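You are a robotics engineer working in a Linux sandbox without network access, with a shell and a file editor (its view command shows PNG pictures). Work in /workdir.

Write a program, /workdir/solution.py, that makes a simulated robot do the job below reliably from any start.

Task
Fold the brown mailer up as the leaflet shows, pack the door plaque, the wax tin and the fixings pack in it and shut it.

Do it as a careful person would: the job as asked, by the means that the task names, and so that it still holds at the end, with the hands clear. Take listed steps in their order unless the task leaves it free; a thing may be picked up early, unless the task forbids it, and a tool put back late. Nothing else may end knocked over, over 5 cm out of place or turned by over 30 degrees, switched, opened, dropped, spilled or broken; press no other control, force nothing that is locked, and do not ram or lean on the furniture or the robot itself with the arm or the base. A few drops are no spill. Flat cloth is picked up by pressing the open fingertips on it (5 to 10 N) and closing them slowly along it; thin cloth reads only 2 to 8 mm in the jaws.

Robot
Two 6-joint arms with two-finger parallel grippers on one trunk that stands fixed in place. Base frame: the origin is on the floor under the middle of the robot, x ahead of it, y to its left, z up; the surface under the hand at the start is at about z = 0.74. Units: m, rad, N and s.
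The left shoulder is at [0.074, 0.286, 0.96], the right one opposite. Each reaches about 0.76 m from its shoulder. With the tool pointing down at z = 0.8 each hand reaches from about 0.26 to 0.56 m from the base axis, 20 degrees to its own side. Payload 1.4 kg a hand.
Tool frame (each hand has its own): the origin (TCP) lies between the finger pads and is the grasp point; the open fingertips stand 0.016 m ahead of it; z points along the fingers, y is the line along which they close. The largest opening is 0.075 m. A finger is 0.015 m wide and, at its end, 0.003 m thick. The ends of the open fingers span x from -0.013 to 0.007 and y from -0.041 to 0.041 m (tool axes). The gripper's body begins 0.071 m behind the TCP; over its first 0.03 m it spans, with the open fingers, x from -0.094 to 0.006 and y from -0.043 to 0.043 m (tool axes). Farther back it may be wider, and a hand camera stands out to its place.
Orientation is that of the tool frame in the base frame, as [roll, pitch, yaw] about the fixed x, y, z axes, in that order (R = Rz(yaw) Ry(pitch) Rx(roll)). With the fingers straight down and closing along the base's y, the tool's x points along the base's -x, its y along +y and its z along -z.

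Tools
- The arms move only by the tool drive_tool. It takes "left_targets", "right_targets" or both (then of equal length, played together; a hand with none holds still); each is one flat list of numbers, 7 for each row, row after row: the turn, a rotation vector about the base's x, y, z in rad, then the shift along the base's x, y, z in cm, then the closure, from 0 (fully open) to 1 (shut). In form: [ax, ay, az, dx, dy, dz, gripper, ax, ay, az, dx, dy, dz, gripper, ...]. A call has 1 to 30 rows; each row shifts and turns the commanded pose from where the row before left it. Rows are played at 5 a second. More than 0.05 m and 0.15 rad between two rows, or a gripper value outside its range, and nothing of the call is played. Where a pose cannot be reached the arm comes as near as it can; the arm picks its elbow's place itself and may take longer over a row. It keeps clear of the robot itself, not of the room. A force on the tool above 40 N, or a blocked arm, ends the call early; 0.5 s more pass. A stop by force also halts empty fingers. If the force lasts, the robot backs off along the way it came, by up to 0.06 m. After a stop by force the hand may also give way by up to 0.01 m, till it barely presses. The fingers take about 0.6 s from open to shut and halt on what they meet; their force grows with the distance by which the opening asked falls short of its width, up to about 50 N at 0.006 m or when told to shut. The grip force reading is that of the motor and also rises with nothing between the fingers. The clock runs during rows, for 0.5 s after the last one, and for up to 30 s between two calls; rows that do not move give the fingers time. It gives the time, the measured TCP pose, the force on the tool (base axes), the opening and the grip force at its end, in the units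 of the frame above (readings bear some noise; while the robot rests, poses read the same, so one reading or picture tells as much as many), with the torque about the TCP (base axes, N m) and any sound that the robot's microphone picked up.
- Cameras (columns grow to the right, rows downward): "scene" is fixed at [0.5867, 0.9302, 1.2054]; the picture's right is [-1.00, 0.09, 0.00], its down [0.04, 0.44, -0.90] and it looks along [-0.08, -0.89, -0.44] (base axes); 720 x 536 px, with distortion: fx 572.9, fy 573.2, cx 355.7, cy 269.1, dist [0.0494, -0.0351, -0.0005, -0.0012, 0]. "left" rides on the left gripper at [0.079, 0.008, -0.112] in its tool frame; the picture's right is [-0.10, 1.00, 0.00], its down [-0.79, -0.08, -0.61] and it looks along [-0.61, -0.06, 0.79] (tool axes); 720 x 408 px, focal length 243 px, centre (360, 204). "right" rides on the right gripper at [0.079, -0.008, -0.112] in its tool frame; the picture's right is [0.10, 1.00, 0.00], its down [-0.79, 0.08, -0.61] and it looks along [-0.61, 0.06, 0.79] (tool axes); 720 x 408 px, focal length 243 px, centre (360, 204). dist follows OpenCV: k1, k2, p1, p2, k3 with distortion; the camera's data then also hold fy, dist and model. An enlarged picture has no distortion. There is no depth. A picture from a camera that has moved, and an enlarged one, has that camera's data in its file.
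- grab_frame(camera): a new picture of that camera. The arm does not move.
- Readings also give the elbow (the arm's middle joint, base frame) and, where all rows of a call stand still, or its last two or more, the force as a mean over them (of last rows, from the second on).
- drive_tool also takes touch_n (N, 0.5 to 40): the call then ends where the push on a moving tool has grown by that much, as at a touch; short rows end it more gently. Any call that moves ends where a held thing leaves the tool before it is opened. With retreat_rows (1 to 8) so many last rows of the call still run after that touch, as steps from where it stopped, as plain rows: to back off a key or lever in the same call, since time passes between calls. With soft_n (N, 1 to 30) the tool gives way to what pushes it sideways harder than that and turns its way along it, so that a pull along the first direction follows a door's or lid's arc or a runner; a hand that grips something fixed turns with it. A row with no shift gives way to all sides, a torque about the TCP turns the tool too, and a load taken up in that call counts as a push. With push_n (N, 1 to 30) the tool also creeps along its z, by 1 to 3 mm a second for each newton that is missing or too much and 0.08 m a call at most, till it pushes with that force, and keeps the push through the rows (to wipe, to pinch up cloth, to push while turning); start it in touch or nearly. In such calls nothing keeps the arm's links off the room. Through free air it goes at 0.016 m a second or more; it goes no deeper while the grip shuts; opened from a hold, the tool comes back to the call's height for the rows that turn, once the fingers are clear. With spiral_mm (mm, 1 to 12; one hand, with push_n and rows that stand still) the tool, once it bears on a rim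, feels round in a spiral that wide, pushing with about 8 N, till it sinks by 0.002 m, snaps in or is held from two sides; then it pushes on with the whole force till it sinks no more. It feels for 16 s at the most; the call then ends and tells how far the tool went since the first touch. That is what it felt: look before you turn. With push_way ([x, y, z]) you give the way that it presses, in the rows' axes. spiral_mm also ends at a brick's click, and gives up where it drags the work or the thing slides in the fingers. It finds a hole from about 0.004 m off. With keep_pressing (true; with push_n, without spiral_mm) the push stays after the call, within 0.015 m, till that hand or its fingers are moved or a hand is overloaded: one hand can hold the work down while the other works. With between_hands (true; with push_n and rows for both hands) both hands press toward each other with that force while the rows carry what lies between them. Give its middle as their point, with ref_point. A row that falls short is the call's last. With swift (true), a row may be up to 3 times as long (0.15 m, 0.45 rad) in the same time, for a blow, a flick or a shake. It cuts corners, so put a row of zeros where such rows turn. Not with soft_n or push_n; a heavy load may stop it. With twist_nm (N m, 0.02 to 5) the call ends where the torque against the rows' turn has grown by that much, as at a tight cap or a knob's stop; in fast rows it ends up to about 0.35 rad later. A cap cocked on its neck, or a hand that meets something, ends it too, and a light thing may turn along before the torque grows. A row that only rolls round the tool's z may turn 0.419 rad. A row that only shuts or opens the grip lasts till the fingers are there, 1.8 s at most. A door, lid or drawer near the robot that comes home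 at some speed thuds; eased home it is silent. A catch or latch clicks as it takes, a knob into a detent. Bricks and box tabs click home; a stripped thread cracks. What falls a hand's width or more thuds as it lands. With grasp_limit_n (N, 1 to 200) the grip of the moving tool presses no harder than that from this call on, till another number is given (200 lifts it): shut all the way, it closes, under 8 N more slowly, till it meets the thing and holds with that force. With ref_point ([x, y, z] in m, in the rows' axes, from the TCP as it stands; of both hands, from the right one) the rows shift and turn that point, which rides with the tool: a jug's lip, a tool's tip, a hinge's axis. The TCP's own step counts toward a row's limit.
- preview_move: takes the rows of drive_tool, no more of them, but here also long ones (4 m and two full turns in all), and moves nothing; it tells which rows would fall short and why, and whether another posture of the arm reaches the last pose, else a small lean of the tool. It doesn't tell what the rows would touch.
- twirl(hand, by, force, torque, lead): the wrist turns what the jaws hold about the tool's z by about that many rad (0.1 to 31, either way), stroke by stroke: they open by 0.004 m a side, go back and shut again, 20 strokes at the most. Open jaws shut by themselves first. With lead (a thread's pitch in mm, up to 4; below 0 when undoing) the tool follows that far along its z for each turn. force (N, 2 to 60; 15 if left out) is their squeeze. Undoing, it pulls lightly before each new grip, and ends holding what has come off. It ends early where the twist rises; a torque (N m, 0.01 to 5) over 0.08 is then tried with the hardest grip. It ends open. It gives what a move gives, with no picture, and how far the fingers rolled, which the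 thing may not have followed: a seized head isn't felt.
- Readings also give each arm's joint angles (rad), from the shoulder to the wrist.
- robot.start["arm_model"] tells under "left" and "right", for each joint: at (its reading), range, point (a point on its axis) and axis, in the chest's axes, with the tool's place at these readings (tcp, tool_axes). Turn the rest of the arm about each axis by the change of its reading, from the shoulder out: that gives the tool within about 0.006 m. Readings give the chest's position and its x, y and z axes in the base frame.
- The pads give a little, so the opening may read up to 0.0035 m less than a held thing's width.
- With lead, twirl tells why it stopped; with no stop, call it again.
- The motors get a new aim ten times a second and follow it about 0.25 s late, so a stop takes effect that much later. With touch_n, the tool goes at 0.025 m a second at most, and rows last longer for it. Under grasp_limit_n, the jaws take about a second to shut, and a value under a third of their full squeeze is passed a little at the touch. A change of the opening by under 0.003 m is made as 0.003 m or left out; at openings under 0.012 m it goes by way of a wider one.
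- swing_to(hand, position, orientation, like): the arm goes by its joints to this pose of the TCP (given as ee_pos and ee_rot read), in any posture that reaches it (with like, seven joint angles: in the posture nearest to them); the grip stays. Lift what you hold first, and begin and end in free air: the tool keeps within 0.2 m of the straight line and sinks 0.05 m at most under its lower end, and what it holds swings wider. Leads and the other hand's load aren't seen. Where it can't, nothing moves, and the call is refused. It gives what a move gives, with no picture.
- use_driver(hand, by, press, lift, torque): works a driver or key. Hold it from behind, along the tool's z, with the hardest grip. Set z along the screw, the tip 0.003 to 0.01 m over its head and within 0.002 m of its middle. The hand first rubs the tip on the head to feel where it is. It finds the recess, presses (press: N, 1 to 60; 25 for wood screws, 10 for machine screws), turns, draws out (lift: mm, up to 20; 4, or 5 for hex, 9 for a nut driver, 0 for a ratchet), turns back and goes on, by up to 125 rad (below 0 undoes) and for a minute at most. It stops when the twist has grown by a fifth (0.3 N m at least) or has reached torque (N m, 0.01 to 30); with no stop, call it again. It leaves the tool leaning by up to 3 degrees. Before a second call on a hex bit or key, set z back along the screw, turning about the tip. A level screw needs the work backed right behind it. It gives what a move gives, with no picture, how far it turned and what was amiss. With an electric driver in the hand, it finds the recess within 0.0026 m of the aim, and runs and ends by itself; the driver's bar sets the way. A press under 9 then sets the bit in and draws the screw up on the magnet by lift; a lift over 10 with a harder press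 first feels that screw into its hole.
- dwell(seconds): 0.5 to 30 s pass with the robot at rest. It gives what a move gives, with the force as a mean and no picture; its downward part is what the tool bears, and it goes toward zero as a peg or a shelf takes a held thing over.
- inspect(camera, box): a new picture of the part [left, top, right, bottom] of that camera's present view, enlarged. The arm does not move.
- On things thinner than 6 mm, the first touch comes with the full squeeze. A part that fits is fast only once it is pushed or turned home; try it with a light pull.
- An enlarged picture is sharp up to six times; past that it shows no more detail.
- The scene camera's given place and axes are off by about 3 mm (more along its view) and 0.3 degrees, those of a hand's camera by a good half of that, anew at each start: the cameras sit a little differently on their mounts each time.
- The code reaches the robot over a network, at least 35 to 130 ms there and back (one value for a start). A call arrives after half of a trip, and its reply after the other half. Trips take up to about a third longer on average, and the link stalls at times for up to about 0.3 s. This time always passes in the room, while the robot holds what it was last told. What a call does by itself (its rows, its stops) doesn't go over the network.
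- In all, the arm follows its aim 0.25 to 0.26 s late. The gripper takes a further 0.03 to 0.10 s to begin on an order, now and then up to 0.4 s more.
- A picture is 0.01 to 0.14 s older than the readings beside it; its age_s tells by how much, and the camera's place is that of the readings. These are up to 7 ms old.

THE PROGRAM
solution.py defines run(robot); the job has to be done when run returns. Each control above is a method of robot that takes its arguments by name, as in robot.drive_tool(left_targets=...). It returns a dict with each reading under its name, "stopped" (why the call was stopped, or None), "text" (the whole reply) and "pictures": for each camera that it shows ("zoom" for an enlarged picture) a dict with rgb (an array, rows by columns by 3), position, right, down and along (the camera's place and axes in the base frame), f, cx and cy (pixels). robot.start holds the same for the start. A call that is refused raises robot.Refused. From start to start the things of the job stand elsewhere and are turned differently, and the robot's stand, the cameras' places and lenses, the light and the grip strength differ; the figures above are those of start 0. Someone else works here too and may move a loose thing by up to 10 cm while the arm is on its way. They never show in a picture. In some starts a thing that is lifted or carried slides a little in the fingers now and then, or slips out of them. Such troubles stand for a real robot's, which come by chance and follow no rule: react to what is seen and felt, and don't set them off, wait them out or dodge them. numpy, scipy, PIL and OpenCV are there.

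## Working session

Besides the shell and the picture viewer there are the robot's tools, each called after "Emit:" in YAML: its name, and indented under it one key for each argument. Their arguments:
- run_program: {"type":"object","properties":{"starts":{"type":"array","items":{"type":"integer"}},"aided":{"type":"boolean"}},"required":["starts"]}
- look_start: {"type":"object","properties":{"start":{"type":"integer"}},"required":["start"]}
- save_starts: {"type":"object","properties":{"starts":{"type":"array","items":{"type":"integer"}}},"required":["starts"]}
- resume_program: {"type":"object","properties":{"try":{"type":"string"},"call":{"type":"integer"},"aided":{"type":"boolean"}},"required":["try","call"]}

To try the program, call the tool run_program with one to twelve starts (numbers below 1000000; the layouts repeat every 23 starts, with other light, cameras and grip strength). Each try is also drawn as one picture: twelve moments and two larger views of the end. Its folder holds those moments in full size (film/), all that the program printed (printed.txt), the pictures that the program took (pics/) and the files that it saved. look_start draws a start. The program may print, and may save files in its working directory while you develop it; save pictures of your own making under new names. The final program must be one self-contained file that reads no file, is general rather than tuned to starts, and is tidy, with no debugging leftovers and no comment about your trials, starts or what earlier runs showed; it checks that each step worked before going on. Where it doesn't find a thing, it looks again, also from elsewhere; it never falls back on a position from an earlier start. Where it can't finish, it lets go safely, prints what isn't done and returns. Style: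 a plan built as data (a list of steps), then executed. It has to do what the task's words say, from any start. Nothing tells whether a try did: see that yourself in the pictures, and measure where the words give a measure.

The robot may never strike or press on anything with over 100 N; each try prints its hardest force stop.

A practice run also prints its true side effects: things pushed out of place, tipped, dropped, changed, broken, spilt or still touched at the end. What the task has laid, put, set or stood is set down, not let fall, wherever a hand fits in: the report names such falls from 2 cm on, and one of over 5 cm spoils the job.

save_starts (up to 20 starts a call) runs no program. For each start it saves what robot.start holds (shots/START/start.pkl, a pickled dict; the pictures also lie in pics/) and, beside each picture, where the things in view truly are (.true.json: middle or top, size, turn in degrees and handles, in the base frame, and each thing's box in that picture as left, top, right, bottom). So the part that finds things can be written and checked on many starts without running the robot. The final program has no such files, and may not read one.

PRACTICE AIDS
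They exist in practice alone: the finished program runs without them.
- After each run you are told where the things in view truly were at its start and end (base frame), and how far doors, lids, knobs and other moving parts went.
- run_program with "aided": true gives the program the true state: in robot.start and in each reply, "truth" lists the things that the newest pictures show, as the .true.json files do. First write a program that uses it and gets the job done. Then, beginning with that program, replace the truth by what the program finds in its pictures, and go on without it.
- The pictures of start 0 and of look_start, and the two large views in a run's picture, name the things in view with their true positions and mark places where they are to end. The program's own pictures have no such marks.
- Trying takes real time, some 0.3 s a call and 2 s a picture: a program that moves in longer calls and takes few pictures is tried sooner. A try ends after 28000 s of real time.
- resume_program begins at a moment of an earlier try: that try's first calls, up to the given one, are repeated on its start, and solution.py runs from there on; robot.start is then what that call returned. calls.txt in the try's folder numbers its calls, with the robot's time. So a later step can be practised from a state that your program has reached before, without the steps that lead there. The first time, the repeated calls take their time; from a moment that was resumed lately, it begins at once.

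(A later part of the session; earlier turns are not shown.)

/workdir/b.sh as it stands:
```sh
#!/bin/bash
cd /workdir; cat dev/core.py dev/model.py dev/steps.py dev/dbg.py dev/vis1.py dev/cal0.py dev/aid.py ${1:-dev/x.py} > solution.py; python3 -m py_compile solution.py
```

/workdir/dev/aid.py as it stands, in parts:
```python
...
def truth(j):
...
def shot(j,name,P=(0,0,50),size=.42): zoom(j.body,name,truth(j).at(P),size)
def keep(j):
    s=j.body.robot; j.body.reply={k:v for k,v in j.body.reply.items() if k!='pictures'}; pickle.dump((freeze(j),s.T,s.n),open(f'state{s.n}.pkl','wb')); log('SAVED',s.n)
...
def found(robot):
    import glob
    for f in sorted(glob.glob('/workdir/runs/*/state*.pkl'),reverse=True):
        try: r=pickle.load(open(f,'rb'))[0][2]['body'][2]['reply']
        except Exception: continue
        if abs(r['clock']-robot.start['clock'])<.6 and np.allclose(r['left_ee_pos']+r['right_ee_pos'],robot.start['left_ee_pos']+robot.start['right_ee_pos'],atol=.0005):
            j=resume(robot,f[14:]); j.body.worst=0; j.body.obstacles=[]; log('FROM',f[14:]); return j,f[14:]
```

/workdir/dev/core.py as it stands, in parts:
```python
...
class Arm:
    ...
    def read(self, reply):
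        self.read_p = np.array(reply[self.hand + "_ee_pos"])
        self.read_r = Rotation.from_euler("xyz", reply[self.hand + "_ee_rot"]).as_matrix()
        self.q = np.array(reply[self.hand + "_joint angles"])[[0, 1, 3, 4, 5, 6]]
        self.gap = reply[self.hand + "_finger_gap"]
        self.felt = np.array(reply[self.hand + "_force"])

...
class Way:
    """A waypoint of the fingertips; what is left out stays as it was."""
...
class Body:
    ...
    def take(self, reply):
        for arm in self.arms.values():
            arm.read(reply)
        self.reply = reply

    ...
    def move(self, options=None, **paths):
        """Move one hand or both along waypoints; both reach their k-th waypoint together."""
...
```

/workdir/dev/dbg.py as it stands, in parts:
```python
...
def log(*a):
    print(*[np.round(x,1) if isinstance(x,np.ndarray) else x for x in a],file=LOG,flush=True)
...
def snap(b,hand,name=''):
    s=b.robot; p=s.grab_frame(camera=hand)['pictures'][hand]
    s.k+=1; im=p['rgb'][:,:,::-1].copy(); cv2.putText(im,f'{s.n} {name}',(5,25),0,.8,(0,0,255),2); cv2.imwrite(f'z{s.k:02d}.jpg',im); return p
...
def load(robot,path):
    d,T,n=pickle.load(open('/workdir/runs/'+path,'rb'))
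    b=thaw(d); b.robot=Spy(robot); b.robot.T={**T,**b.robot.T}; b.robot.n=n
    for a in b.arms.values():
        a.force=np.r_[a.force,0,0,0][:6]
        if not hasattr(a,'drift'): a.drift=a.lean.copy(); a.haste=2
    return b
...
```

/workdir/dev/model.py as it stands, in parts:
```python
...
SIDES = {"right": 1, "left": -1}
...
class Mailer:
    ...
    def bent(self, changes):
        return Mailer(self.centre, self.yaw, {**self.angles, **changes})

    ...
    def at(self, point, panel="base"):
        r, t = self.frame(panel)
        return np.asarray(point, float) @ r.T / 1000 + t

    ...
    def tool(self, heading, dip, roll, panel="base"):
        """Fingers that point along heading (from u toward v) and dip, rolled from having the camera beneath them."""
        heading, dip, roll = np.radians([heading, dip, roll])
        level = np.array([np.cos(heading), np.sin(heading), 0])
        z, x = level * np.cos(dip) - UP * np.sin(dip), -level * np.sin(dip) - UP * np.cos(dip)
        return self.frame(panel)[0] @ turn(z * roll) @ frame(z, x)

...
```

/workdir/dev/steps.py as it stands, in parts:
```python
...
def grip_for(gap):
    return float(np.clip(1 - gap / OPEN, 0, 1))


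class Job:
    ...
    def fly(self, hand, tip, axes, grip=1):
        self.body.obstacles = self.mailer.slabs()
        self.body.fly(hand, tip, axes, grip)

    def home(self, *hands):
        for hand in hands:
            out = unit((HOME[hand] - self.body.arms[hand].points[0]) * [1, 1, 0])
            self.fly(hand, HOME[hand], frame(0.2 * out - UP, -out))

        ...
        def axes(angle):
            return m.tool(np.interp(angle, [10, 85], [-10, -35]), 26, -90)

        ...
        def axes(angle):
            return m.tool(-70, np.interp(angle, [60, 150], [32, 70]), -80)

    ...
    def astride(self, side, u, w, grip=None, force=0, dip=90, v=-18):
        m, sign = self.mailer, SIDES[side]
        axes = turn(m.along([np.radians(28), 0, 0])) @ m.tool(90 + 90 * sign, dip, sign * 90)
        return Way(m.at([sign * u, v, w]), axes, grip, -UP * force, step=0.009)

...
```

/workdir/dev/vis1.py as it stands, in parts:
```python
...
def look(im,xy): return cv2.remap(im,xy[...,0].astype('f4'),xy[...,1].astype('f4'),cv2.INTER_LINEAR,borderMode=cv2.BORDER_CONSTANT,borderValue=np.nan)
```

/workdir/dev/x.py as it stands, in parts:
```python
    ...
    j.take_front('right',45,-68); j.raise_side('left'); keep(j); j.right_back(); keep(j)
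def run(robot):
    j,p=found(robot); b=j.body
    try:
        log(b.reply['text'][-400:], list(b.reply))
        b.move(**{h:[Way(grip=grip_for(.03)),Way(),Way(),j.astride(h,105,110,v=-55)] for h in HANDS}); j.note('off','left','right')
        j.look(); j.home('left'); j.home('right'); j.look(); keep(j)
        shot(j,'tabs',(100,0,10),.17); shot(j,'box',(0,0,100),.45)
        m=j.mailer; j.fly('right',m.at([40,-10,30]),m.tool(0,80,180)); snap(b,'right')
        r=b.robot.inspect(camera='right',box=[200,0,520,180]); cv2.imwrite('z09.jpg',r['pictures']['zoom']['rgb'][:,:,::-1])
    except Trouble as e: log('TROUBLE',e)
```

```bash
cd /workdir && cat dev/dbg.py dev/vis1.py dev/cal0.py dev/vis0.py dev/off.py; ls runs | tail -20; cat runs/059_start20/log.txt; cat runs/062_start20/log.txt; cat runs/063_start20/log.txt
```

```text
import pickle, time, os
LOG=open('log.txt','w')
def log(*a):
    print(*[np.round(x,1) if isinstance(x,np.ndarray) else x for x in a],file=LOG,flush=True)
np.set_printoptions(suppress=True,linewidth=200)
def Rz(a): return turn(UP*a)
class Spy:
    """wraps the robot: counts calls, keeps the truth"""
    def __init__(s,robot):
        s.r=robot; s.start=robot.start; s.Refused=robot.Refused; s.T={}; s.n=0; s.note(robot.start); s.k=0; s.fresh=set()
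    def note(s,r):
        s.fresh=set()
        for t in r.get('truth',[]): s.T[t['name'].replace('brown mailer ','')]=t; s.fresh.add(t['name'].replace('brown mailer ',''))
    def __getattr__(s,name):
        def f(**kw):
            r=getattr(s.r,name)(**kw); s.n+=1; s.note(r)
            if name in('drive_tool','swing_to','preview_move','dwell'):
                txt=' '.join(l for l in r['text'].split('\n') if not l.startswith(('left_','right_','chest','clock')) and 'joints allow' not in l)
                if txt: log(f'   !#{s.n}',txt,[k for k in r if not k.startswith(('left_','right_','chest','clock','text','truth','pictures','stopped')) and 'allow' not in k],r['stopped'])
            return r
        return f
    def box(s):
        m=s.T['brown mailer']; a=np.radians(m['yaw'])
        for p,q in(('right outer wall','left outer wall'),):
            if p in s.fresh and q in s.fresh:
                d=np.array(s.T[p]['pivot'])-s.T[q]['pivot']; a=np.arctan2(d[1],d[0])
        return np.array(m['centre'][:2]+[TABLE]),Rz(a)
    def ang(s):
        return ' '.join(f"{''.join(w[0] for w in n.split()) if n!='lid' else n}{'' if n in s.fresh else '?'}={t['now']:.0f}" for n,t in s.T.items() if 'now' in t and abs(t['now'])>0.7)
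def state(b,tag,*hands):
    s=b.robot; c,B=s.box(); m=s.T['brown mailer']
    txt=' '.join(l for l in b.reply['text'].split('\n') if not l.startswith(('left_','right_','chest','clock')) and 'joints allow' not in l)
    out=[f"#{s.n} t{b.reply['clock']} {tag}"]
    for h in hands:
        a=b.arms[h]; out+=[h[0],B.T@(a.pose()[0]-c)*1000,'e',B.T@(a.pose()[0]-a.pose(a.aim)[0])*1000,'F',np.round(B.T@a.felt).astype(int)]+(['gap',round(a.gap*1000,1)] if a.gap>.001 else [])
    log(*out,'|',s.ang(),'|',m['centre'],m['yaw'],f"tilt{m['tilt']}" if m['tilt'] else '',f'MISS {b.worst*1000:.0f}' if getattr(b,'worst',0)>.002 else ''); b.worst=0
def zoom(b,name,P=None,size=0.42):
    s=b.robot; c=b.scene; P=s.box()[0]+[0,0,.04] if P is None else P
    d=np.array(P)-c['position']; z=d@c['along']; x=d@c['right']/z*c['f']+c['cx']; y=d@c['down']/z*c['f']+c['cy']; w=size/z*c['f']/2
    r=s.inspect(camera='scene',box=[int(max(0,x-w)),int(max(0,y-w*.75)),int(min(720,x+w)),int(min(536,y+w*.75))]); p=r['pictures']['zoom']
    s.k+=1; im=p['rgb'][:,:,::-1].copy(); cv2.putText(im,f'{s.n} {name}',(5,25),0,.8,(0,0,255),2); cv2.imwrite(f'z{s.k:02d}.jpg',im)
def snap(b,hand,name=''):
    s=b.robot; p=s.grab_frame(camera=hand)['pictures'][hand]
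    s.k+=1; im=p['rgb'][:,:,::-1].copy(); cv2.putText(im,f'{s.n} {name}',(5,25),0,.8,(0,0,255),2); cv2.imwrite(f'z{s.k:02d}.jpg',im); return p
def freeze(o):
    if type(o).__module__=='<run_path>': return ('@',type(o).__name__,{k:freeze(v) for k,v in o.__dict__.items() if k!='robot'})
    if type(o) is dict: return {k:freeze(v) for k,v in o.items()}
    if type(o) is list: return [freeze(v) for v in o]
    return o
def thaw(o):
    if type(o) is tuple and len(o)==3 and type(o[0]) is str and o[0]=='@':
        c=globals()[o[1]]; x=c.__new__(c); x.__dict__.update({k:thaw(v) for k,v in o[2].items()}); return x
    if type(o) is dict: return {k:thaw(v) for k,v in o.items()}
    if type(o) is list: return [thaw(v) for v in o]
    return o
def save(b):
    s=b.robot; pickle.dump((freeze(b),s.T,s.n),open(f'state{s.n}.pkl','wb')); log('SAVED',s.n)
def load(robot,path):
    d,T,n=pickle.load(open('/workdir/runs/'+path,'rb'))
    b=thaw(d); b.robot=Spy(robot); b.robot.T={**T,**b.robot.T}; b.robot.n=n
    for a in b.arms.values():
        a.force=np.r_[a.force,0,0,0][:6]
        if not hasattr(a,'drift'): a.drift=a.lean.copy(); a.haste=2
    return b
REC=[]
def record(b,tracks):
    for h in tracks:
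        a=b.arms[h]; REC.append(dict(h=h,n=b.robot.n,sent=a.sent,q=a.q,aim=a.aim,lean=a.lean.copy(),force=a.force,trim=a.trim.copy(),w=a.weight(a.q),band=a.band(a.q),rows=len(tracks[h])))
    pickle.dump(REC,open('rec.pkl','wb'))
HALF=[(0,-128.5),(6,-130.3),(10,-134.5),(11,-139.5),(104.9,-139.5),(104.9,-137.5),(142,-135),(167.5,-122),(167.5,-74),(163,-69.5),(163,-68),(181.3,-68),(181.3,-64),(259.5,-61),(259.5,-47),(263,-45),(263,-26),(259.5,-24),(259.5,24),(263,26),(263,45),(259.5,47),(259.5,61),(181.3,64),(181.3,68),(163,68),(163,69.5),(167.5,74),(167.5,122),(142,135),(104.9,137.5),(104.9,140),(97,141),(110,144),(120,149),(131,158),(140,168),(151,181),(161.5,197),(161.5,240),(97,263),(97,269),(92.5,269),(92.5,316),(90,326),(83,333),(73,336),(0,336)]
OUTLINE=np.array(HALF+[(-u,v) for u,v in HALF[-2:0:-1]])/1000
def samples(poly,step=.005):
    P=[];N=[]
    for a,b in zip(poly,np.roll(poly,-1,0)):
        L=np.linalg.norm(b-a)
        if L<.007: continue
        n=max(1,int((L-.004)/step)); d=(b-a)/L
        for k in range(n): P.append(a+d*(.002+(L-.004)*(k+.5)/n));N.append([d[1],-d[0]])
    return np.array(P),np.array(N)
def warm(rgb):
    f=cv2.GaussianBlur(rgb.astype('f4'),(0,0),.7); return (f[...,0]-f[...,2])/(f.sum(-1)+30),f.mean(-1)
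def look(im,xy): return cv2.remap(im,xy[...,0].astype('f4'),xy[...,1].astype('f4'),cv2.INTER_LINEAR,borderMode=cv2.BORDER_CONSTANT,borderValue=np.nan)
P2,N2=samples(OUTLINE)
def project(P,c,C,pic):
    d=(P-c)@C; z=np.maximum(d[...,2],1e-3); x=d[...,0]/z;y=d[...,1]/z
    return np.stack([x*pic['f']+pic['cx']-.5,y*pic['f']+pic['cy']-.5],-1),d[...,2]
def calibrate(b,h,c0,B):
    arm=b.arms[h]; obs=[]
    N=np.c_[N2,0*N2[:,0]]@B.T;P0=np.c_[P2,0*N2[:,0]]@B.T+c0
    def res(e):
        r=[e/arm.PRIOR]
        for q,sag,c,C,Wt in obs:
            c1,C1=arm.camera(q,e,sag); r.append(Wt@np.r_[c1-c,turn_of(C1@C.T)])
        return np.concatenate(r)
    sg=1 if h=='left' else -1
    for u,v,z,pitch,side,roll in[(40,0,170,0,0,0),(60,0,110,.1,.2,-1.2),(80,60,100,.5,-.3,-.8),(0,60,90,.6,.3,.3),(60,-30,100,.3,-.2,1.3),(150,-20,80,0,.3,.5),(30,-40,70,.1,-.3,0)]:
        t=c0+B@[-sg*u/1000,v/1000,z/1000]; rad=unit((t-arm.points[0])*[1,1,0])
        R=turn(np.cross(rad,UP)*pitch)@turn(rad*side)@Rz(roll)@frame(-UP,-rad)
        b.fly(h,t,R,1); b.move(**{h:[Way()]})
        pic=b.robot.grab_frame(camera=h)['pictures'][h]; w,gray=warm(pic['rgb']); q=arm.q; sag=FLEX*arm.weight(q)
        c_,C_=arm.camera(q); x=np.zeros(6); pose=lambda x:(c_+x[:3],turn(x[3:])@C_)
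        for rad in((50,40,30,20,12,6,3,3) if len(obs)<2 else (25,18,12,6,3,3)):
            c,C=pose(x);P=P0.copy();P[:,2]+=np.where(((c-P)*N).sum(1)>0,.0005,.003)
            a,z=project(P,c,C,pic);t=project(P+np.cross(N,UP)*.001,c,C,pic)[0]-a;t/=np.linalg.norm(t,axis=1)[:,None]+1e-9;n=t[:,::-1]*[1,-1]
            n*=np.sign(((project(P+N*.001,c,C,pic)[0]-a)*n).sum(1))[:,None]
            s=np.arange(-rad-2,rad+2.1,.5);xy=np.clip(a[:,None]+n[:,None]*s[:,None],-9,2000);v=look(w,xy);g=look(gray,xy)
            d=np.nan_to_num(v[:,:-8]-v[:,8:])*(np.nan_to_num(g[:,8:])>62);k=d.argmax(1);ok=(d.max(1)>.07)&(z>.03)
            d2=np.nan_to_num(v[:,2:-6]-v[:,6:-2]);k=np.where(abs(np.arange(d.shape[1])-k[:,None])<=3,d2,-1).argmax(1)
            tg=(a+n*s[4:-4][k][:,None])[ok]
            fit=least_squares(lambda x:np.r_[((project(P[ok],*pose(x),pic)[0]-tg)*n[ok]).sum(1),x/([.02]*3+[.1]*3)],x,loss='cauchy',f_scale=rad/4,x_scale=.01,max_nfev=15); x=fit.x
        c,C=pose(x); tip,_,pts,ax=arm.pose(q); J=np.vstack([cross(ax,c-pts).T,ax.T])
        cov=np.linalg.inv(fit.jac.T@fit.jac)*4+J@J.T*.002**2+np.diag([.0004]*3+[.001]*3)**2
        obs.append((q,sag,c,C,np.linalg.cholesky(np.linalg.inv(cov)).T))
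        before=arm.pose()[0]
        arm.error=least_squares(res,arm.error,loss='soft_l1',f_scale=2,x_scale=arm.PRIOR,max_nfev=15).x
        0 and log(h,ok.sum(),(abs(fit.fun[:-6])<1.5).sum(),'change',(arm.pose()[0]-before)*1000)
    log(h,np.round(arm.error*1000))
def park(b,h):
    sg=1 if h=='left' else -1
    b.fly(**{h:(np.array([.33,sg*.36,.93]),frame([.2,0,-1],[-1,0,0]),1)},floor=.9)
def tool(B,z,x): return frame(B@np.array(z,float),B@np.array(x,float))
HALF=[(0,-128.5),(6,-130.3),(10,-134.5),(11,-139.5),(104.9,-139.5),(104.9,-137.5),(142,-135),(167.5,-122),(167.5,-74),(163,-69.5),(163,-68),(181.3,-68),(181.3,-64),(259.5,-61),(259.5,-47),(263,-45),(263,-26),(259.5,-24),(259.5,24),(263,26),(263,45),(259.5,47),(259.5,61),(181.3,64),(181.3,68),(163,68),(163,69.5),(167.5,74),(167.5,122),(142,135),(104.9,137.5),(104.9,140),(97,141),(110,144),(120,149),(131,158),(140,168),(151,181),(161.5,197),(161.5,240),(97,263),(97,269),(92.5,269),(92.5,316),(90,326),(83,333),(73,336),(0,336)]
OUTLINE=np.array(HALF+[(-u,v) for u,v in HALF[-2:0:-1]])/1000
def samples(poly,step=.005):
    P=[];N=[]
    for a,b in zip(poly,np.roll(poly,-1,0)):
        L=np.linalg.norm(b-a)
        if L<.007: continue
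        n=max(1,int((L-.004)/step)); d=(b-a)/L
        for k in range(n): P.append(a+d*(.002+(L-.004)*(k+.5)/n));N.append([d[1],-d[0]])
    return np.array(P),np.array(N)
def project(P,c,C,pic):
    d=(P-c)@C; z=np.maximum(d[...,2],1e-3); x=d[...,0]/z;y=d[...,1]/z
    if 'dist' in pic:
        k1,k2,p1,p2,k3=pic['dist'];r=np.minimum(x*x+y*y,1.2);g=1+r*(k1+r*(k2+r*k3))
        x,y=x*g+2*p1*x*y+p2*(r+2*x*x),y*g+p1*(r+2*y*y)+2*p2*x*y
    return np.stack([x*pic['f']+pic['cx']-.5,y*pic.get('fy',pic['f'])+pic['cy']-.5],-1),d[...,2]
def cam(P): return np.array(P['position']),Rot.from_matrix(np.column_stack([P['right'],P['down'],P['along']])).as_matrix()
def warm(rgb):
    f=cv2.GaussianBlur(rgb.astype('f4'),(0,0),.7); return (f[...,0]-f[...,2])/(f.sum(-1)+30),f.mean(-1)
def look(im,xy): return cv2.remap(im,xy[...,0].astype('f4'),xy[...,1].astype('f4'),cv2.INTER_LINEAR,borderMode=cv2.BORDER_CONSTANT,borderValue=np.nan)
# offline clearance tools
exec(open('/workdir/dev/geom.py').read()); exec(open('/workdir/dev/model.py').read())
def sd_poly(P,poly):
    a=np.array(poly,float); b=np.roll(a,-1,0); e=b-a; w=P[:,None]-a
    t=np.clip((w*e).sum(2)/(e*e).sum(1),0,1); d=np.linalg.norm(w-t[...,None]*e,axis=2).min(1)
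    ins=(((a[:,1]>P[:,None,1])!=(b[:,1]>P[:,None,1]))&(P[:,None,0]<a[:,0]+e[:,0]*w[...,1]/np.where(e[:,1]==0,1e-9,e[:,1]))).sum(1)%2==1
    return np.where(ins,-d,d)
def panel_d(S,m,p):
    r,t=m.frame(p); L=(S[:,:3]-t)@r*1000; d=np.maximum(sd_poly(L[:,:2],PANELS[p][3]),0)
    return np.hypot(d,np.maximum(abs(L[:,2])-1.5,0))-S[:,3]*1000
def clear(h,q,gap,m,touch=(),low=9):
    S,nf=spheres(ARMS[h],q,gap); tip,R=ARMS[h].pose(q)[:2]; hh=-((S[:,:3]-tip)@R[:,2])*1000; hh[nf:]=999
    out={}
    for p in PANELS:
        d=panel_d(S,m,p); out[p]=(d+np.clip(45-hh,0,45)*.28).min() if p in touch else d.min()
    out['table']=((S[:,2]-S[:,3]-TABLE)*1000)[hh>20].min()
    out['BODY']=sd_box(S,[-.3,-.5,.806],[.161,.5,.863])[:-9].min()*1000
    return S,out
def margin(h,q): a=ARMS[h]; return np.minimum(q-a.low,a.high-q)
def pose_report(m,tag,**hands):
    "hands: h=(tip,R,gap,touch)"
    SS=[];txt=[tag.ljust(14)]
    for h,(tip,R,gap,touch) in hands.items():
        q,miss=ARMS[h].reach(tip,R); S,o=clear(h,q,gap,m,touch); SS.append(S)
        mg=margin(h,q); w=sorted(o.items(),key=lambda x:x[1])
        txt.append(f"{h[0].upper()}:"+(f" MISS{miss*1000:.0f}" if miss>.0015 else '')+f" q{np.round(q,1).tolist()}".replace(', ',',')+(f" lim{mg.argmin()}:{mg.min():.2f}" if mg.min()<.2 else '')+' '+' '.join(f"{k.replace(' ','_')}={v:.0f}" for k,v in w if v<(25 if k=='BODY' else 12) and not(k in touch and v>2)))
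    if len(SS)==2: txt.append(f"arms={dist_ss(*SS).min()*1000:.0f}")
    print(' | '.join(txt))
def lean(az,el):
    "direction the fingers point: azimuth from +u toward +v, and degrees below the horizontal"
    az,el=np.radians([az,el]); return np.array([np.cos(az)*np.cos(el),np.sin(az)*np.cos(el),-np.sin(el)])
def aim_of(az,el,roll):
    "box-frame tool axes; roll 0 = camera side down (toward the way the hand leans from)"
    z=lean(az,el); x=lean(az,el+90); return turn(z*np.radians(roll))@frame(z,x)
def score(h,states,ori,others=None,verbose=False):
    sc=[];q=None
    for i,(m,tip,gap,touch) in enumerate(states):
        R=m.axes@aim_of(*(ori(i) if callable(ori) else ori))
        q,miss=ARMS[h].reach(tip,R) if q is None else ARMS[h].solve(tip,R,q)
        if miss>.02: return -100-miss*1000
        S,o=clear(h,q,gap,m,touch); o['BODY']-=12; o['table']+=8
        o['joint']=margin(h,q).min()*60+3-miss*4000; o['elbow']=(q[2]-.35)*60
        if others is not None and others[i] is not None: o['arm']=dist_ss(S,others[i]).min()*1000-18
        sc+=list(o.values())
        if verbose: print('   ',i,np.round(q,1),{k:round(v) for k,v in sorted(o.items(),key=lambda x:x[1])[:4] if v<20})
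    sc=np.array(sc); return -4*np.log(np.exp(-np.clip(sc,-150,99)/4).sum()+np.exp(-25/4))
def body_of(h,m,tip,ori,gap=0): return spheres(ARMS[h],ARMS[h].reach(tip,m.axes@aim_of(*ori))[0],gap)[0]
def search(h,states,others=None,az=(-180,180),el=(10,90),roll=(-180,180),n=150,keep=2,seed=0):
    rg=np.random.default_rng(seed); lo,hi=np.array([az,el,roll],float).T
    C=sorted([(score(h,states,o,others),tuple(o)) for o in rg.uniform(lo,hi,(n,3))],reverse=True)[:keep]
    out=[]
    for s,o in C:
        o=np.array(o)
        for sg in np.geomspace(18,4,45):
            o2=np.clip(o+rg.normal(0,sg,3)*[1,.6,1.3],lo,hi); s2=score(h,states,o2,others)
            if s2>s: s,o=s2,o2
        out.append((round(s,1),np.round(o).astype(int).tolist()))
    out.sort(reverse=True); print(h,out); score(h,states,out[0][1],others,True); return out[0][1]
def seq_report(h,states,others=None,show=True):
    "states: (mailer,tip,R,gap,touch) followed continuously"
    q=None; worst=(99,)
    for i,(m,tip,R,gap,touch) in enumerate(states):
        q,miss=ARMS[h].reach(tip,R) if q is None else ARMS[h].solve(tip,R,q,60)
        S,o=clear(h,q,gap,m,touch); o['BODY']-=12; mg=margin(h,q); o[f'joint{mg.argmin()}']=mg.min()*60+3-miss*4000; o['elbow']=(q[2]-.35)*60
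        if others is not None: o['arm']=dist_ss(S,others).min()*1000-18
        w=sorted(o.items(),key=lambda x:x[1]); worst=min(worst,(round(w[0][1]),w[0][0],i))
        if show: print('   ',i,np.round(q,1),{k:round(v) for k,v in w[:4] if v<20})
    return worst
def grasp_R(m,panel,inward,lam,flip=1):
    "tool in the panel's plane, pointing along inward turned by lam about w"
    z=turn(UP*np.radians(lam))@np.array([*inward,0.]); return m.frame(panel)[0]@frame(z,flip*np.cross(z,UP))
def cmd_q(h,tip,R,F=(0,0,0),M=(0,0,0)):
    a=ARMS[h]; q=a.reach(tip,R)[0]; t,_,P,A=a.pose(q); return q+(np.cross(A,t-P)@np.array(F,float)+A@np.array(M,float))/STIFFNESS
def cmd_gap(l,r,gl=0,gr=0): return round(dist_ss(spheres(ARMS['left'],l,gl)[0],spheres(ARMS['right'],r,gr)[0]).min()*1000)
def sc(h,st,H):
    q=None;S_=[]
    for m,tip,R,gap,touch in st:
        q,miss=ARMS[h].reach(tip,R) if q is None else ARMS[h].solve(tip,R,q,60)
        if miss>.02: return -100-miss*1000
        S,o=clear(h,q,gap,m,touch); o['BODY']-=12; o['table']+=5; o['j']=margin(h,q).min()*60+3-miss*4000; o['elbow']=(q[2]-.35)*60
        if H is not None: o['arm']=dist_ss(S[::2],H[::2]).min()*1000-25
        S_+=list(o.values())
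    return -4*np.log(np.exp(-np.clip(S_,-150,99)/4).sum()+np.exp(-25/4))
def opt(f,x0,sig,n=60,seed=0):
    rg=np.random.default_rng(seed); best=max([(f(np.array(x,float)),i) for i,x in enumerate(x0)]); s,x=best[0],np.array(x0[best[1]],float)
    for g in np.geomspace(1,.25,n):
        y=x+rg.normal(0,1,x.shape)*sig*g; t=f(y)
        if t>s: s,x=t,y
    return round(s,1),np.round(x).astype(int).tolist()
050_start2
050_start8
051_start8
052_start8
053_start8
054_start8
055_start8
056_start8
057_start8
058_start0
058_start13
058_start17
058_start20
058_start3
058_start8
059_start20
060_start0
061_start20
062_start20
063_start20
FROM 058_start20/state173.pkl
#181 t330 grasp L[-73,-71,54] e[-2,4,-1] F[1,0,0] gap2.7/39N | front=85 back=85 LBE=-16 | 417,200,-21.0  
#182 t335 there L[-74,-67,55] e[-3,1,0] F[0,-1,1] gap2.7/39N | front=86 back=81 LBE=-16 | 387,312,-86.0  
#183 t338 free L[-72,-71,103] e[-1,1,0] F[1,1,-1] gap37.8/0N | front=75 back=81 tuck=1 LBE=-16 | 385,309,-88.0  
SAVED 184
#188 t349 hold R[75,-10,-6] e[5,-5,-9] F[4,-3,19] | front=75 back=81 RBE=-16 | 385,309,-87.6  
#194 t361 behind L[-144,103,22] e[-1,0,0] F[1,0,-1] | front=75 back=83 RBE=-16 | 385,309,-87.6  
#195 t364 half L[-106,15,24] e[9,-10,-1] F[-2,1,-2] | front=75 back=86 RBE=-16 LBE=96 | 385,310,-87.3  
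#197 t372 top L[-71,27,19] e[7,-4,0] F[0,1,-1] | front=75 back=80 RBE=-16 LBE=132 | 385,310,-87.3  
#199 t375 free L[-141,21,46] e[1,-1,-2] F[0,1,-1] | front=75 RBE=-16 LBE=77 | 385,310,-87.3  
#203 t390 behind L[-151,-91,23] e[0,0,-1] F[1,-1,0] | front=75 back=80 RBE=-16 | 385,310,-87.3  
#204 t393 half L[-113,-27,25] e[4,-1,-1] F[-3,0,-1] | front=77 back=80 RBE=-16 LFE=84 LBE=77 | 385,310,-87.3  
#206 t402 top L[-73,-35,20] e[7,-6,1] F[-2,1,-1] | front=71 back=80 RBE=-16 LFE=146 LBE=77 | 385,310,-87.3  
#208 t405 free L[-149,-37,43] e[0,1,-1] F[1,-1,0] | front=71 back=80 RBE=-16 LFE=86 LBE=77 | 385,310,-87.3  
SAVED 209
#214 t419 hold L[-40,-15,3] e[0,-5,0] F[0,-1,20] | front=71 back=80 RBE=-16 LFE=86 LBE=77 | 385,310,-87.3  
#222 t434 behind R[146,102,20] e[2,1,-2] F[1,0,-1] | front=71 back=82 RBE=-12 LFE=86 LBE=77 | 385,310,-87.3  
#223 t437 half R[110,14,24] e[-7,-10,-1] F[1,0,-1] | front=71 back=83 RBE=86 LFE=86 LBE=77 | 385,310,-87.3  
#225 t445 top R[75,33,28] e[-4,4,8] F[3,-2,1] | front=71 back=76 RBE=129 LFE=86 LBE=77 | 385,310,-87.3  
#227 t448 free R[153,26,37] e[3,0,-5] F[-1,2,-1] | front=71 back=74 RBE=74 LFE=86 LBE=77 | 385,310,-87.3  
#231 t459 behind R[152,-92,22] e[1,1,-1] F[1,-1,1] | front=71 back=74 RBE=74 LFE=86 LBE=77 | 385,310,-87.3  
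#232 t462 half R[113,-22,35] e[-4,4,7] F[2,-2,0] | front=73 back=74 RFE=82 RBE=74 LFE=86 LBE=77 | 385,310,-87.3  
#234 t470 top R[74,-38,24] e[-5,-9,4] F[2,-1,0] | front=71 back=74 RFE=132 RBE=74 LFE=86 LBE=77 | 385,310,-87.3  
#236 t473 free R[153,-26,37] e[2,0,-7] F[-1,1,-1] | front=67 back=74 RFE=77 RBE=74 LFE=86 LBE=77 | 385,310,-87.3  
#237 t476 end | front=67 RFE=77 RBE=74 LFE=86 LBE=77 | 385,310,-87.3  
SAVED 237
#243 t485 grasp L[-45,-71,56] e[-1,13,1] F[0,-1,1] gap2.7/39N | front=83 back=74 RFE=77 RBE=74 LFE=86 LBE=77 | 399,312,-87.1 tilt1 
#244 t486 there L[-47,-68,55] e[-1,1,0] F[1,-1,0] gap2.7/38N | front=86 back=74 RFE=77 RBE=74 LFE=86 LBE=77 | 385,349,-86.8  
#248 t496 under R[239,-36,9] e[0,-1,0] F[1,-2,1] L[-45,-62,103] e[-1,-1,-1] F[0,0,-1] gap2.7/38N | front=66 back=74 RFE=77 RBE=74 LFE=86 LBE=77 | 387,352,-86.3 tilt21 
#250 t498 down R[239,-28,16] e[1,1,-2] F[0,-1,0] L[-47,-67,54] e[-2,-2,-1] F[-1,0,7] gap2.7/39N | front=87 back=74 RFE=77 RBE=74 RO=9 RT=5 RI=4 LFE=86 LBE=77 | 381,351,-86.3  
#252 t508 up R[113,-32,133] e[-4,-3,3] F[3,-3,0] L[-47,-67,54] e[-2,-2,-1] F[0,1,8] gap2.7/39N | front=87 back=74 RFE=89 RBE=87 RO=83 RT=7 RI=6 LFE=86 LBE=77 | 382,351,-86.0  
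#254 t511 free R[250,-28,77] e[2,0,-6] F[-1,2,0] | front=87 back=74 RFE=83 RBE=74 RO=44 RT=1 RI=1 LFE=86 LBE=77 | 381,351,-86.6  
#257 t519 there L[-46,-69,53] e[-4,-1,-1] F[-1,-1,1] gap2.7/34N | front=86 back=74 RFE=82 RBE=74 LFE=86 LBE=77 | 385,149,-89.0  
#258 t521 free L[-44,-70,104] e[-2,3,0] F[0,0,-1] gap37.8/0N | front=75 back=74 RFE=77 RBE=74 RO=41 LFE=86 LBE=77 | 387,149,-89.2  
SAVED 259
#265 t534 grasp R[45,-72,59] e[-2,10,4] F[1,-1,0] gap2.7/39N | front=82 back=74 RFE=77 RBE=74 RO=41 RT=1 RI=1 LFE=86 | 401,150,-89.7 tilt2 
#269 t544 under L[-236,-39,8] e[1,-3,-1] F[-1,1,-1] R[46,-64,100] e[0,1,-4] F[1,-1,-1] gap2.7/39N | front=67 RFE=77 RBE=74 RO=40 RT=1 RI=1 LFE=86 LBE=77 | 393,150,-89.2 tilt20 
#271 t546 down L[-236,-37,17] e[1,-3,-2] F[-2,1,-2] R[44,-71,53] e[-1,1,-2] F[1,1,9] gap2.7/39N | front=86 back=74 RFE=82 RBE=74 RO=40 RT=1 RI=1 LFE=86 LO=10 LT=5 LI=5 | 390,149,-89.5  
#273 t556 up L[-113,-36,130] e[3,-2,0] F[-1,1,1] R[45,-71,53] e[0,1,-2] F[0,0,8] gap2.7/39N | front=86 RFE=82 RBE=74 RO=40 RT=1 LFE=89 LBE=87 LO=83 LT=7 LI=6 | 390,149,-89.7  
#275 t559 free L[-248,-34,84] e[-1,1,0] F[1,-2,1] | front=86 back=74 RFE=82 RBE=74 RO=40 RT=1 RI=1 LFE=86 LO=44 LT=1 LI=1 | 390,149,-89.7  
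SAVED 275
#278 t567 drawn L[-52,65,245] e[-1,1,-1] F[-1,2,1] | front=86 back=90 lid=7 RFE=81 RBE=85 RO=38 RT=1 RI=1 | 390,149,-90.0  
#279 t569 free L[-49,166,282] e[2,5,4] F[0,-2,0] | front=86 back=87 lid=2 RFE=81 RBE=82 RO=38 RT=1 RI=1 LFE=86 | 390,149,-90.0  
SAVED 279
#282 t578 upright L[-130,-17,110] e[6,-6,-2] F[-2,0,0] gap55.6/0N | front=86 RFE=81 RBE=78 RO=38 RT=1 LFE=90 LBE=90 LO=90 LT=3 LI=3 | 390,149,-89.7  
#283 t580 40 L[-100,-21,104] e[5,-6,-4] F[-1,1,2] gap55.6/0N | front=86 RFE=81 RBE=78 RO=38 RT=1 LFE=90 LBE=90 LO=90 LT=35 LI=13 | 390,149,-89.7  
#284 t582 82 L[-87,-25,77] e[0,-7,-6] F[0,0,2] gap55.6/0N | front=86 RFE=81 RBE=78 RO=38 RT=1 LFE=90 LBE=90 LO=90 LT=78 LI=12 | 390,149,-89.7  
#285 t583 50 L[-89,-24,47] e[-3,-7,-3] F[0,-1,4] gap55.6/0N | front=86 RFE=81 RBE=79 RO=37 RT=1 LFE=90 LBE=90 LO=90 LT=90 LI=38 | 390,149,-89.7  
#286 t585 26 L[-85,-21,25] e[0,-3,-1] F[0,0,4] gap55.6/0N | front=86 back=85 RFE=81 RBE=79 RO=37 RT=1 LFE=90 LBE=90 LO=90 LT=92 LI=48 | 390,149,-89.7  
SAVED 286
#287 t586 32 L[-95,-20,23] e[0,-3,-1] F[0,-1,2] gap32.1/1N | front=86 back=85 RFE=81 RBE=80 RO=37 RT=1 LFE=90 LBE=90 LO=90 LT=94 LI=63 | 390,149,-89.7  
#288 t589 32 L[-94,-20,23] e[1,-2,-1] F[-1,-1,1] gap32.1/1N | front=86 back=85 RFE=81 RBE=80 RO=37 RT=1 LFE=90 LBE=90 LO=90 LT=94 LI=63 | 390,149,-89.7  
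#289 t590 shut L[-105,-20,24] e[1,-1,0] F[2,-1,2] gap8.6/58N | front=86 back=85 RFE=81 RBE=80 RO=37 RT=1 LFE=90 LBE=90 LO=90 LT=70 LI=110 | 391,148,-90.0  
#290 t594 shut L[-106,-20,24] e[0,-1,0] F[2,0,0] gap8.4/58N | front=86 back=85 RFE=81 RBE=80 RO=37 RT=1 LFE=90 LBE=90 LO=90 LT=70 LI=110 | 391,148,-90.0  
SAVED 291
FROM 061_start20/state301.pkl
#304 t612 press101 L[-104,-30,77] e[-3,-8,1] F[1,-4,12] gap3.5/0N | front=86 back=85 RFE=80 RBE=80 RO=37 RT=1 LFE=90 LBE=90 LO=90 LT=70 LI=109 | 391,148,-90.0  
#305 t613 press101 L[-102,-33,74] e[-1,-11,-2] F[-1,-1,21] gap3.5/0N | front=86 back=85 RFE=80 RBE=80 RO=37 RT=1 LFE=90 LBE=90 LO=90 LT=69 LI=109 | 391,148,-90.0  
#307 t614 off L[-101,-19,86] e[0,3,-2] F[0,0,0] gap3.5/0N | front=86 lid=2 RFE=80 RBE=80 RO=37 RT=1 LFE=90 LBE=90 LO=90 LT=70 LI=109 | 391,148,-90.0  
#311 t618 press97 L[-98,-31,76] e[-1,-9,0] F[-1,-3,14] gap3.8/0N | front=86 back=85 RFE=80 RBE=80 RO=37 RT=1 LFE=90 LBE=90 LO=90 LT=70 LI=109 | 391,148,-90.0  
#312 t619 press97 L[-97,-35,72] e[0,-13,-4] F[-1,-2,23] gap3.5/0N | front=86 back=85 RFE=80 RBE=80 RO=37 RT=1 LFE=90 LBE=90 LO=90 LT=70 LI=109 | 391,148,-90.0  
#314 t621 off L[-97,-24,86] e[0,-2,-2] F[0,0,0] gap3.5/0N | front=86 lid=2 RFE=80 RBE=80 RO=37 RT=1 LFE=90 LBE=90 LO=90 LT=69 LI=109 | 391,148,-90.0  
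#315 t624 held L[-105,-21,28] e[0,-3,-2] F[-1,-1,2] gap8.4/58N | front=86 back=85 RFE=80 RBE=80 RO=37 RT=1 LFE=90 LBE=90 LO=90 LT=68 LI=112 | 391,148,-90.0  
#316 t627 free R[46,-73,101] e[1,1,-3] F[0,1,0] gap37.8/0N | front=86 back=85 RFE=80 RBE=80 RO=37 RT=1 LFE=90 LBE=90 LO=90 LT=68 LI=112 | 391,148,-90.0  
#319 t639 upright R[131,-13,115] e[-5,-1,3] F[1,-2,0] gap55.6/0N | front=86 RFE=90 RBE=90 RO=89 RT=4 RI=3 LFE=90 LBE=90 LO=90 LT=68 LI=112 | 391,148,-90.0  
#320 t642 82 R[83,-22,77] e[-3,-4,-7] F[1,0,2] gap55.6/0N | front=86 RFE=89 RBE=89 RO=89 RT=82 RI=12 LFE=90 LBE=90 LO=90 LT=68 LI=112 | 391,148,-90.0  
#321 t644 32 R[95,-17,26] e[-1,1,2] F[-2,1,0] gap32.1/1N | front=86 back=86 RFE=90 RBE=90 RO=90 RT=97 RI=59 LFE=90 LBE=90 LO=90 LT=68 LI=112 | 391,149,-89.7  
#323 t650 shut R[104,-18,28] e[-3,2,4] F[-2,2,0] gap8.4/57N | front=86 RFE=90 RBE=90 RO=90 RT=70 RI=110 LFE=90 LBE=90 LO=90 LT=68 LI=112 | 392,150,-89.7  
SAVED 323
FROM 062_start20/state323.pkl
5, 0.7847]
right_ee_rot: [3.107, 0.48, 3.087]
right_force: [1.7, 2.4, 0.0]
right_mean force: [1.32, 2.4, 0.56]
right_torque: [-0.42, 0.12, -0.09]
right_finger_gap: 0.0084
right_grasp_force: 57.2
right_joint angles: [0.906, 0.731, 0.0, 1.637, 0.452, 1.936, 0.892]
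right_elbow: [0.1811, -0.145, 1.1559]
chest position: [0.0, 0.0001, 0.96]
chest axes: [[1.0, 0.0, 0.0], [0.0, 1.0, 0.0], [0.0, 0.0, 1.0]] ['stopped', 'text', 'clock', 'left_ee_pos', 'left_ee_rot', 'left_force', 'left_mean force', 'left_torque', 'left_finger_gap', 'left_grasp_force', 'left_joint angles', 'left_elbow', 'right_ee_pos', 'right_ee_rot', 'right_force', 'right_mean force', 'right_torque', 'right_finger_gap', 'right_grasp_force', 'right_joint angles', 'right_elbow', 'chest position', 'chest axes', 'truth']
#324 t654 off L[-87,-6,108] e[-2,-2,-2] F[0,0,-1] gap29.7/1N R[124,-9,107] e[-1,0,-3] F[1,0,-2] gap30.5/0N | front=86 RFE=90 RBE=90 RO=90 RT=69 RI=110 LFE=89 LBE=89 LO=88 LT=66 LI=86 | 342,168,-88.7 tilt24 
SAVED 328
```

View /workdir/start0/pics/000_scene.png

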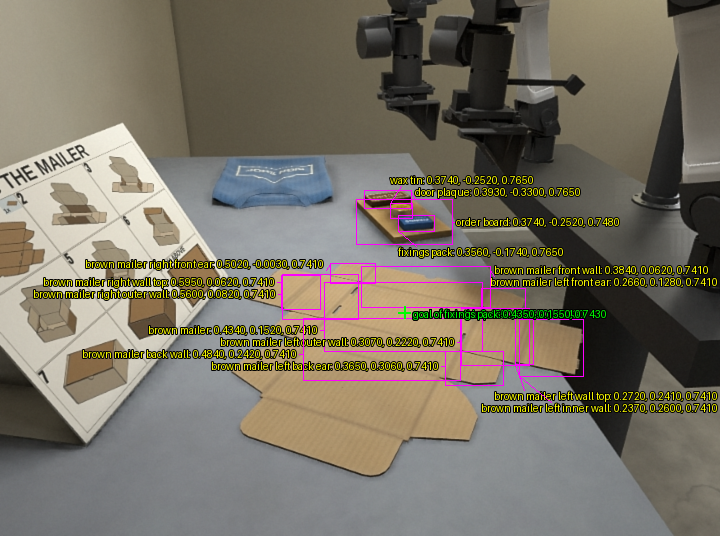

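```bash
cd /workdir && python3 - <<'P'
import pickle
d,T,n=pickle.load(open('runs/062_start20/state323.pkl','rb'))
for k in T:
    if 'left' in k or k=='brown mailer' or 'goal' in k: print(T[k])
P
cat runs/061_start20/log.txt; cat runs/063_start20/printed.txt | tail -30 | cut -c1-400; ls runs/063_start20
```

```text
{'name': 'brown mailer', 'centre': [0.392, 0.15, 0.742], 'size': [0.216, 0.133, 0.003], 'yaw': -90.0, 'tilt': 0, 'foot_top_z': [0.74, 0.743]}
{'name': 'brown mailer left front ear', 'centre': [0.353, 0.254, 0.779], 'handles': [[0.377, 0.255, 0.777]], 'moves': 'turns', 'axis': [0.08, 0.0, -1.0], 'pivot': [0.322, 0.254, 0.779], 'now': 89.7, 'shut_open': [90.0, 0.0]}
{'name': 'brown mailer left outer wall', 'centre': [0.392, 0.258, 0.778], 'moves': 'turns', 'axis': [1.0, 0.01, 0.0], 'pivot': [0.392, 0.258, 0.742], 'now': 90.0, 'shut_open': [90.0, 0.0]}
{'name': 'brown mailer left wall top', 'centre': [0.392, 0.255, 0.816], 'moves': 'turns', 'axis': [1.0, 0.01, 0.0], 'pivot': [0.392, 0.258, 0.815], 'now': 67.6, 'shut_open': [90.0, 0.0]}
{'name': 'brown mailer left back ear', 'centre': [0.431, 0.255, 0.779], 'handles': [[0.406, 0.255, 0.777]], 'moves': 'turns', 'axis': [0.07, 0.0, 1.0], 'pivot': [0.461, 0.255, 0.779], 'now': 89.7, 'shut_open': [90.0, 0.0]}
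{'name': 'brown mailer left inner wall', 'centre': [0.392, 0.252, 0.781], 'handles': [[0.392, 0.252, 0.753]], 'moves': 'turns', 'axis': [1.0, 0.01, 0.0], 'pivot': [0.392, 0.252, 0.817], 'now': 112.4, 'shut_open': [90.0, 0.0]}
{'name': 'brown mailer left lid wing', 'centre': [0.467, 0.272, 0.88], 'handles': [[0.468, 0.301, 0.893]], 'moves': 'turns', 'axis': [0.05, 0.0, 1.0], 'pivot': [0.467, 0.245, 0.877], 'now': 0.0, 'shut_open': [90.0, 0.0]}
FROM 059_start20/state291.pkl
#292 t596 opened L[-105,-19,25] e[1,0,1] F[0,1,0] gap30.5/0N | front=86 back=85 RFE=81 RBE=80 RO=37 RI=1 LFE=90 LBE=90 LO=90 LT=69 LI=110 | 391,148,-90.0  
#296 t602 above L[-104,-24,89] e[1,1,1] F[0,0,1] gap4.9/0N | front=86 back=85 lid=2 RFE=81 RBE=80 RO=37 LFE=90 LBE=90 LO=90 LT=69 LI=109 | 391,148,-90.0  
#297 t603 press L[-105,-31,76] e[0,-8,2] F[-1,-5,16] gap4.9/0N | front=86 back=85 RFE=80 RBE=80 RO=37 RI=1 LFE=90 LBE=90 LO=90 LT=69 LI=109 | 391,148,-90.0  
#298 t604 press L[-105,-32,75] e[0,-10,1] F[0,-4,20] gap4.9/0N | front=86 back=85 RFE=80 RBE=80 RO=37 RI=1 LFE=90 LBE=90 LO=90 LT=69 LI=109 | 391,148,-90.0  
#299 t606 press L[-107,-37,70] e[-2,-15,-4] F[-1,-3,25] gap3.5/0N | front=86 back=85 RFE=80 RBE=80 RO=37 RI=1 LFE=90 LBE=90 LO=90 LT=70 LI=109 | 391,148,-90.0  
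#301 t608 free L[-105,-20,113] e[0,2,-1] F[0,0,-1] gap3.5/0N | front=86 lid=2 RFE=80 RBE=80 RO=37 RT=1 LFE=90 LBE=90 LO=90 LT=69 LI=109 | 391,148,-90.0  
SAVED 301
calls.txt
film
film.png
log.txt
pics
printed.txt
rec.pkl
solution.py
state328.pkl
z01.jpg
z02.jpg
z03.jpg
z09.jpg
```

```bash
cd /workdir && python3 - <<'P'
import re
s=open('dev/x.py').read()
i=s.index('def run(robot):')
s=s[:i]+'''def fine(j,tag,side):
    T=j.body.robot.T; a=j.body.arms[side]
    o,t,i=[T[f'{side} {n}']['now'] for n in('outer wall','wall top','inner wall')]
    m=truth(j).bent({side+' outer':o,side+' top':t,side+' inner':i}); p=m.axes.T@(m.at([SIDES[side]*263,0,0],side+' inner')-m.centre)*1000
    log(j.body.robot.n,tag,o,t,i,'tab',np.round(p[[0,2]],2).tolist(),'gap',a.gap,j.body.reply[side+'_grasp_force'],'ears',T[side+' front ear']['now'],T[side+' back ear']['now'],'' if side+' inner wall' in j.body.robot.fresh else 'STALE')
def run(robot):
    j,p=found(robot); b=j.body
    try:
        fine(j,'start','right'); shot(j,'tabs',(100,0,10),.15)
        for f in (30,15,8,4,2):
            b.move(right=[Way(),Way()],options={'grasp_limit_n':f}); b.take(b.robot.dwell(seconds=1)); fine(j,f'limit{f}','right')
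        b.move(right=[Way(grip=grip_for(.014)),Way(),Way()]); fine(j,'14','right')
        b.move(right=[Way(grip=grip_for(.04)),Way(),Way()]); fine(j,'40','right')
        b.move(right=[j.astride('right',105,110,v=-55)]); fine(j,'up','right')
        j.look(); j.home('right'); shot(j,'tabs',(100,-30,10),.12); shot(j,'tabs',(100,30,10),.12); keep(j)
        m=j.mailer; j.fly('right',m.at([55,-5,25]),m.tool(0,75,180)); snap(b,'right')
        r=b.robot.inspect(camera='right',box=[180,60,540,264]); cv2.imwrite('z09.jpg',r['pictures']['zoom']['rgb'][:,:,::-1])
    except Trouble as e: log('TROUBLE',e)
'''
open('dev/x.py','w').write(s)
P
./b.sh
```

```text
(no output)
```

Emit:
resume_program:
  try: "062_start20"
  call: 323
  aided: true

```text
start 20: the program ran to its end; ended at 677 s after 19 calls; force stops 0; side effects: mailer left side is still touched; mailer left inner is still touched; picture: runs/064_start20/film.png
truly, at the start (base frame, m): brown mailer middle [0.36, 0.133, 0.741], turned -57.0 degrees; door plaque middle [0.31, -0.181, 0.765], turned -156.0 degrees; brown mailer inside top [0.363, 0.135, 0.743], turned -57.0 degrees; wax tin middle [0.338, -0.256, 0.765], turned -159.0 degrees; fixings pack middle [0.367, -0.33, 0.765], turned -164.0 degrees; order board middle [0.338, -0.256, 0.748], turned -159.0 degrees; brown mailer front wall middle [0.273, 0.077, 0.741], turned to 0.0 degrees (shut 90.0, open 0.0); brown mailer right front ear middle [0.348, -0.036, 0.741], turned to -0.0 degrees (shut 90.0, open 0.0); brown mailer left front ear middle [0.201, 0.19, 0.741], turned to -0.0 degrees (shut 90.0, open 0.0); brown mailer right outer wall middle [0.439, 0.011, 0.741], turned to 0.0 degrees (shut 90.0, open 0.0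); brown mailer right inner wall middle [0.482, -0.055, 0.741], turned to 0.0 degrees (shut 90.0, open 0.0); brown mailer right wall top middle [0.461, -0.022, 0.741], turned to 0.0 degrees (shut 90.0, open 0.0); brown mailer left outer wall middle [0.28, 0.254, 0.741], turned to 0.0 degrees (shut 90.0, open 0.0); brown mailer back wall middle [0.446, 0.189, 0.741], turned to -0.0 degrees (shut 90.0, open 0.0); brown mailer left wall top middle [0.258, 0.288, 0.741], turned to 0.0 degrees (shut 90.0, open 0.0); brown mailer right back ear middle [0.519, 0.075, 0.741], turned to 0.0 degrees (shut 90.0, open 0.0)
truly, at the end (base frame, m): brown mailer middle [0.393, 0.149, 0.742], turned -90.0 degrees; door plaque middle [0.31, -0.181, 0.765], turned -156.0 degrees; brown mailer left front ear middle [0.353, 0.254, 0.779], turned to 89.7 degrees (shut 90.0, open 0.0); brown mailer left inner wall middle [0.392, 0.251, 0.781], turned to 112.7 degrees (shut 90.0, open 0.0); brown mailer left outer wall middle [0.392, 0.257, 0.778], turned to 90.1 degrees (shut 90.0, open 0.0); brown mailer right wall top middle [0.393, 0.044, 0.816], turned to 69.3 degrees (shut 90.0, open 0.0); brown mailer left wall top middle [0.392, 0.254, 0.816], turned to 67.3 degrees (shut 90.0, open 0.0); brown mailer right inner wall middle [0.393, 0.048, 0.781], turned to 109.2 degrees (shut 90.0, open 0.0); brown mailer right outer wall middle [0.393, 0.041, 0.778], turned to 89.9 degrees (shut 90.0, open 0.0); brown mailer right front ear middle [0.354, 0.044, 0.779], turned to 89.6 degrees (shut 90.0, open 0.0); brown mailer right back ear middle [0.432, 0.044, 0.779], turned to 89.6 degrees (shut 90.0, open 0.0); brown mailer left back ear middle [0.431, 0.254, 0.779], turned to 89.7 degrees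 (shut 90.0, open 0.0); brown mailer front wall middle [0.323, 0.149, 0.778], turned to 85.6 degrees (shut 90.0, open 0.0); brown mailer right lid wing middle [0.468, 0.025, 0.88], turned to 0.0 degrees (shut 90.0, open 0.0); brown mailer back wall middle [0.462, 0.149, 0.778], turned to 85.7 degrees (shut 90.0, open 0.0); brown mailer lid middle [0.467, 0.15, 0.879], turned to 1.9 degrees (shut 90.0, open 0.0)
truly, parts that move: brown mailer front wall turns from 90 (shut) to 0 (open) degrees: 0 at the start, 0 to 85.7 on the way, 85.6 at the end; brown mailer right front ear turns from 90 (shut) to 0 (open) degrees: -0 at the start, -0 to 89.6 on the way, 89.6 at the end; brown mailer left front ear turns from 90 (shut) to 0 (open) degrees: -0 at the start, -0 to 89.7 on the way, 89.7 at the end; brown mailer right outer wall turns from 90 (shut) to 0 (open) degrees: 0 at the start, 0 to 90 on the way, 89.9 at the end; brown mailer right inner wall turns from 90 (shut) to 0 (open) degrees: 0 at the start, 0 to 110 on the way, 109.2 at the end; brown mailer right wall top turns from 90 (shut) to 0 (open) degrees: 0 at the start, 0 to 70.1 on the way, 69.3 at the end; brown mailer left outer wall turns from 90 (shut) to 0 (open) degrees: 0 at the start, 0 to 90.1 on the way, 90.1 at the end; brown mailer back wall turns from 90 (shut) to 0 (open) degrees: -0 at the start, -0 to 85.7 on the way, 85.7 at the end
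```

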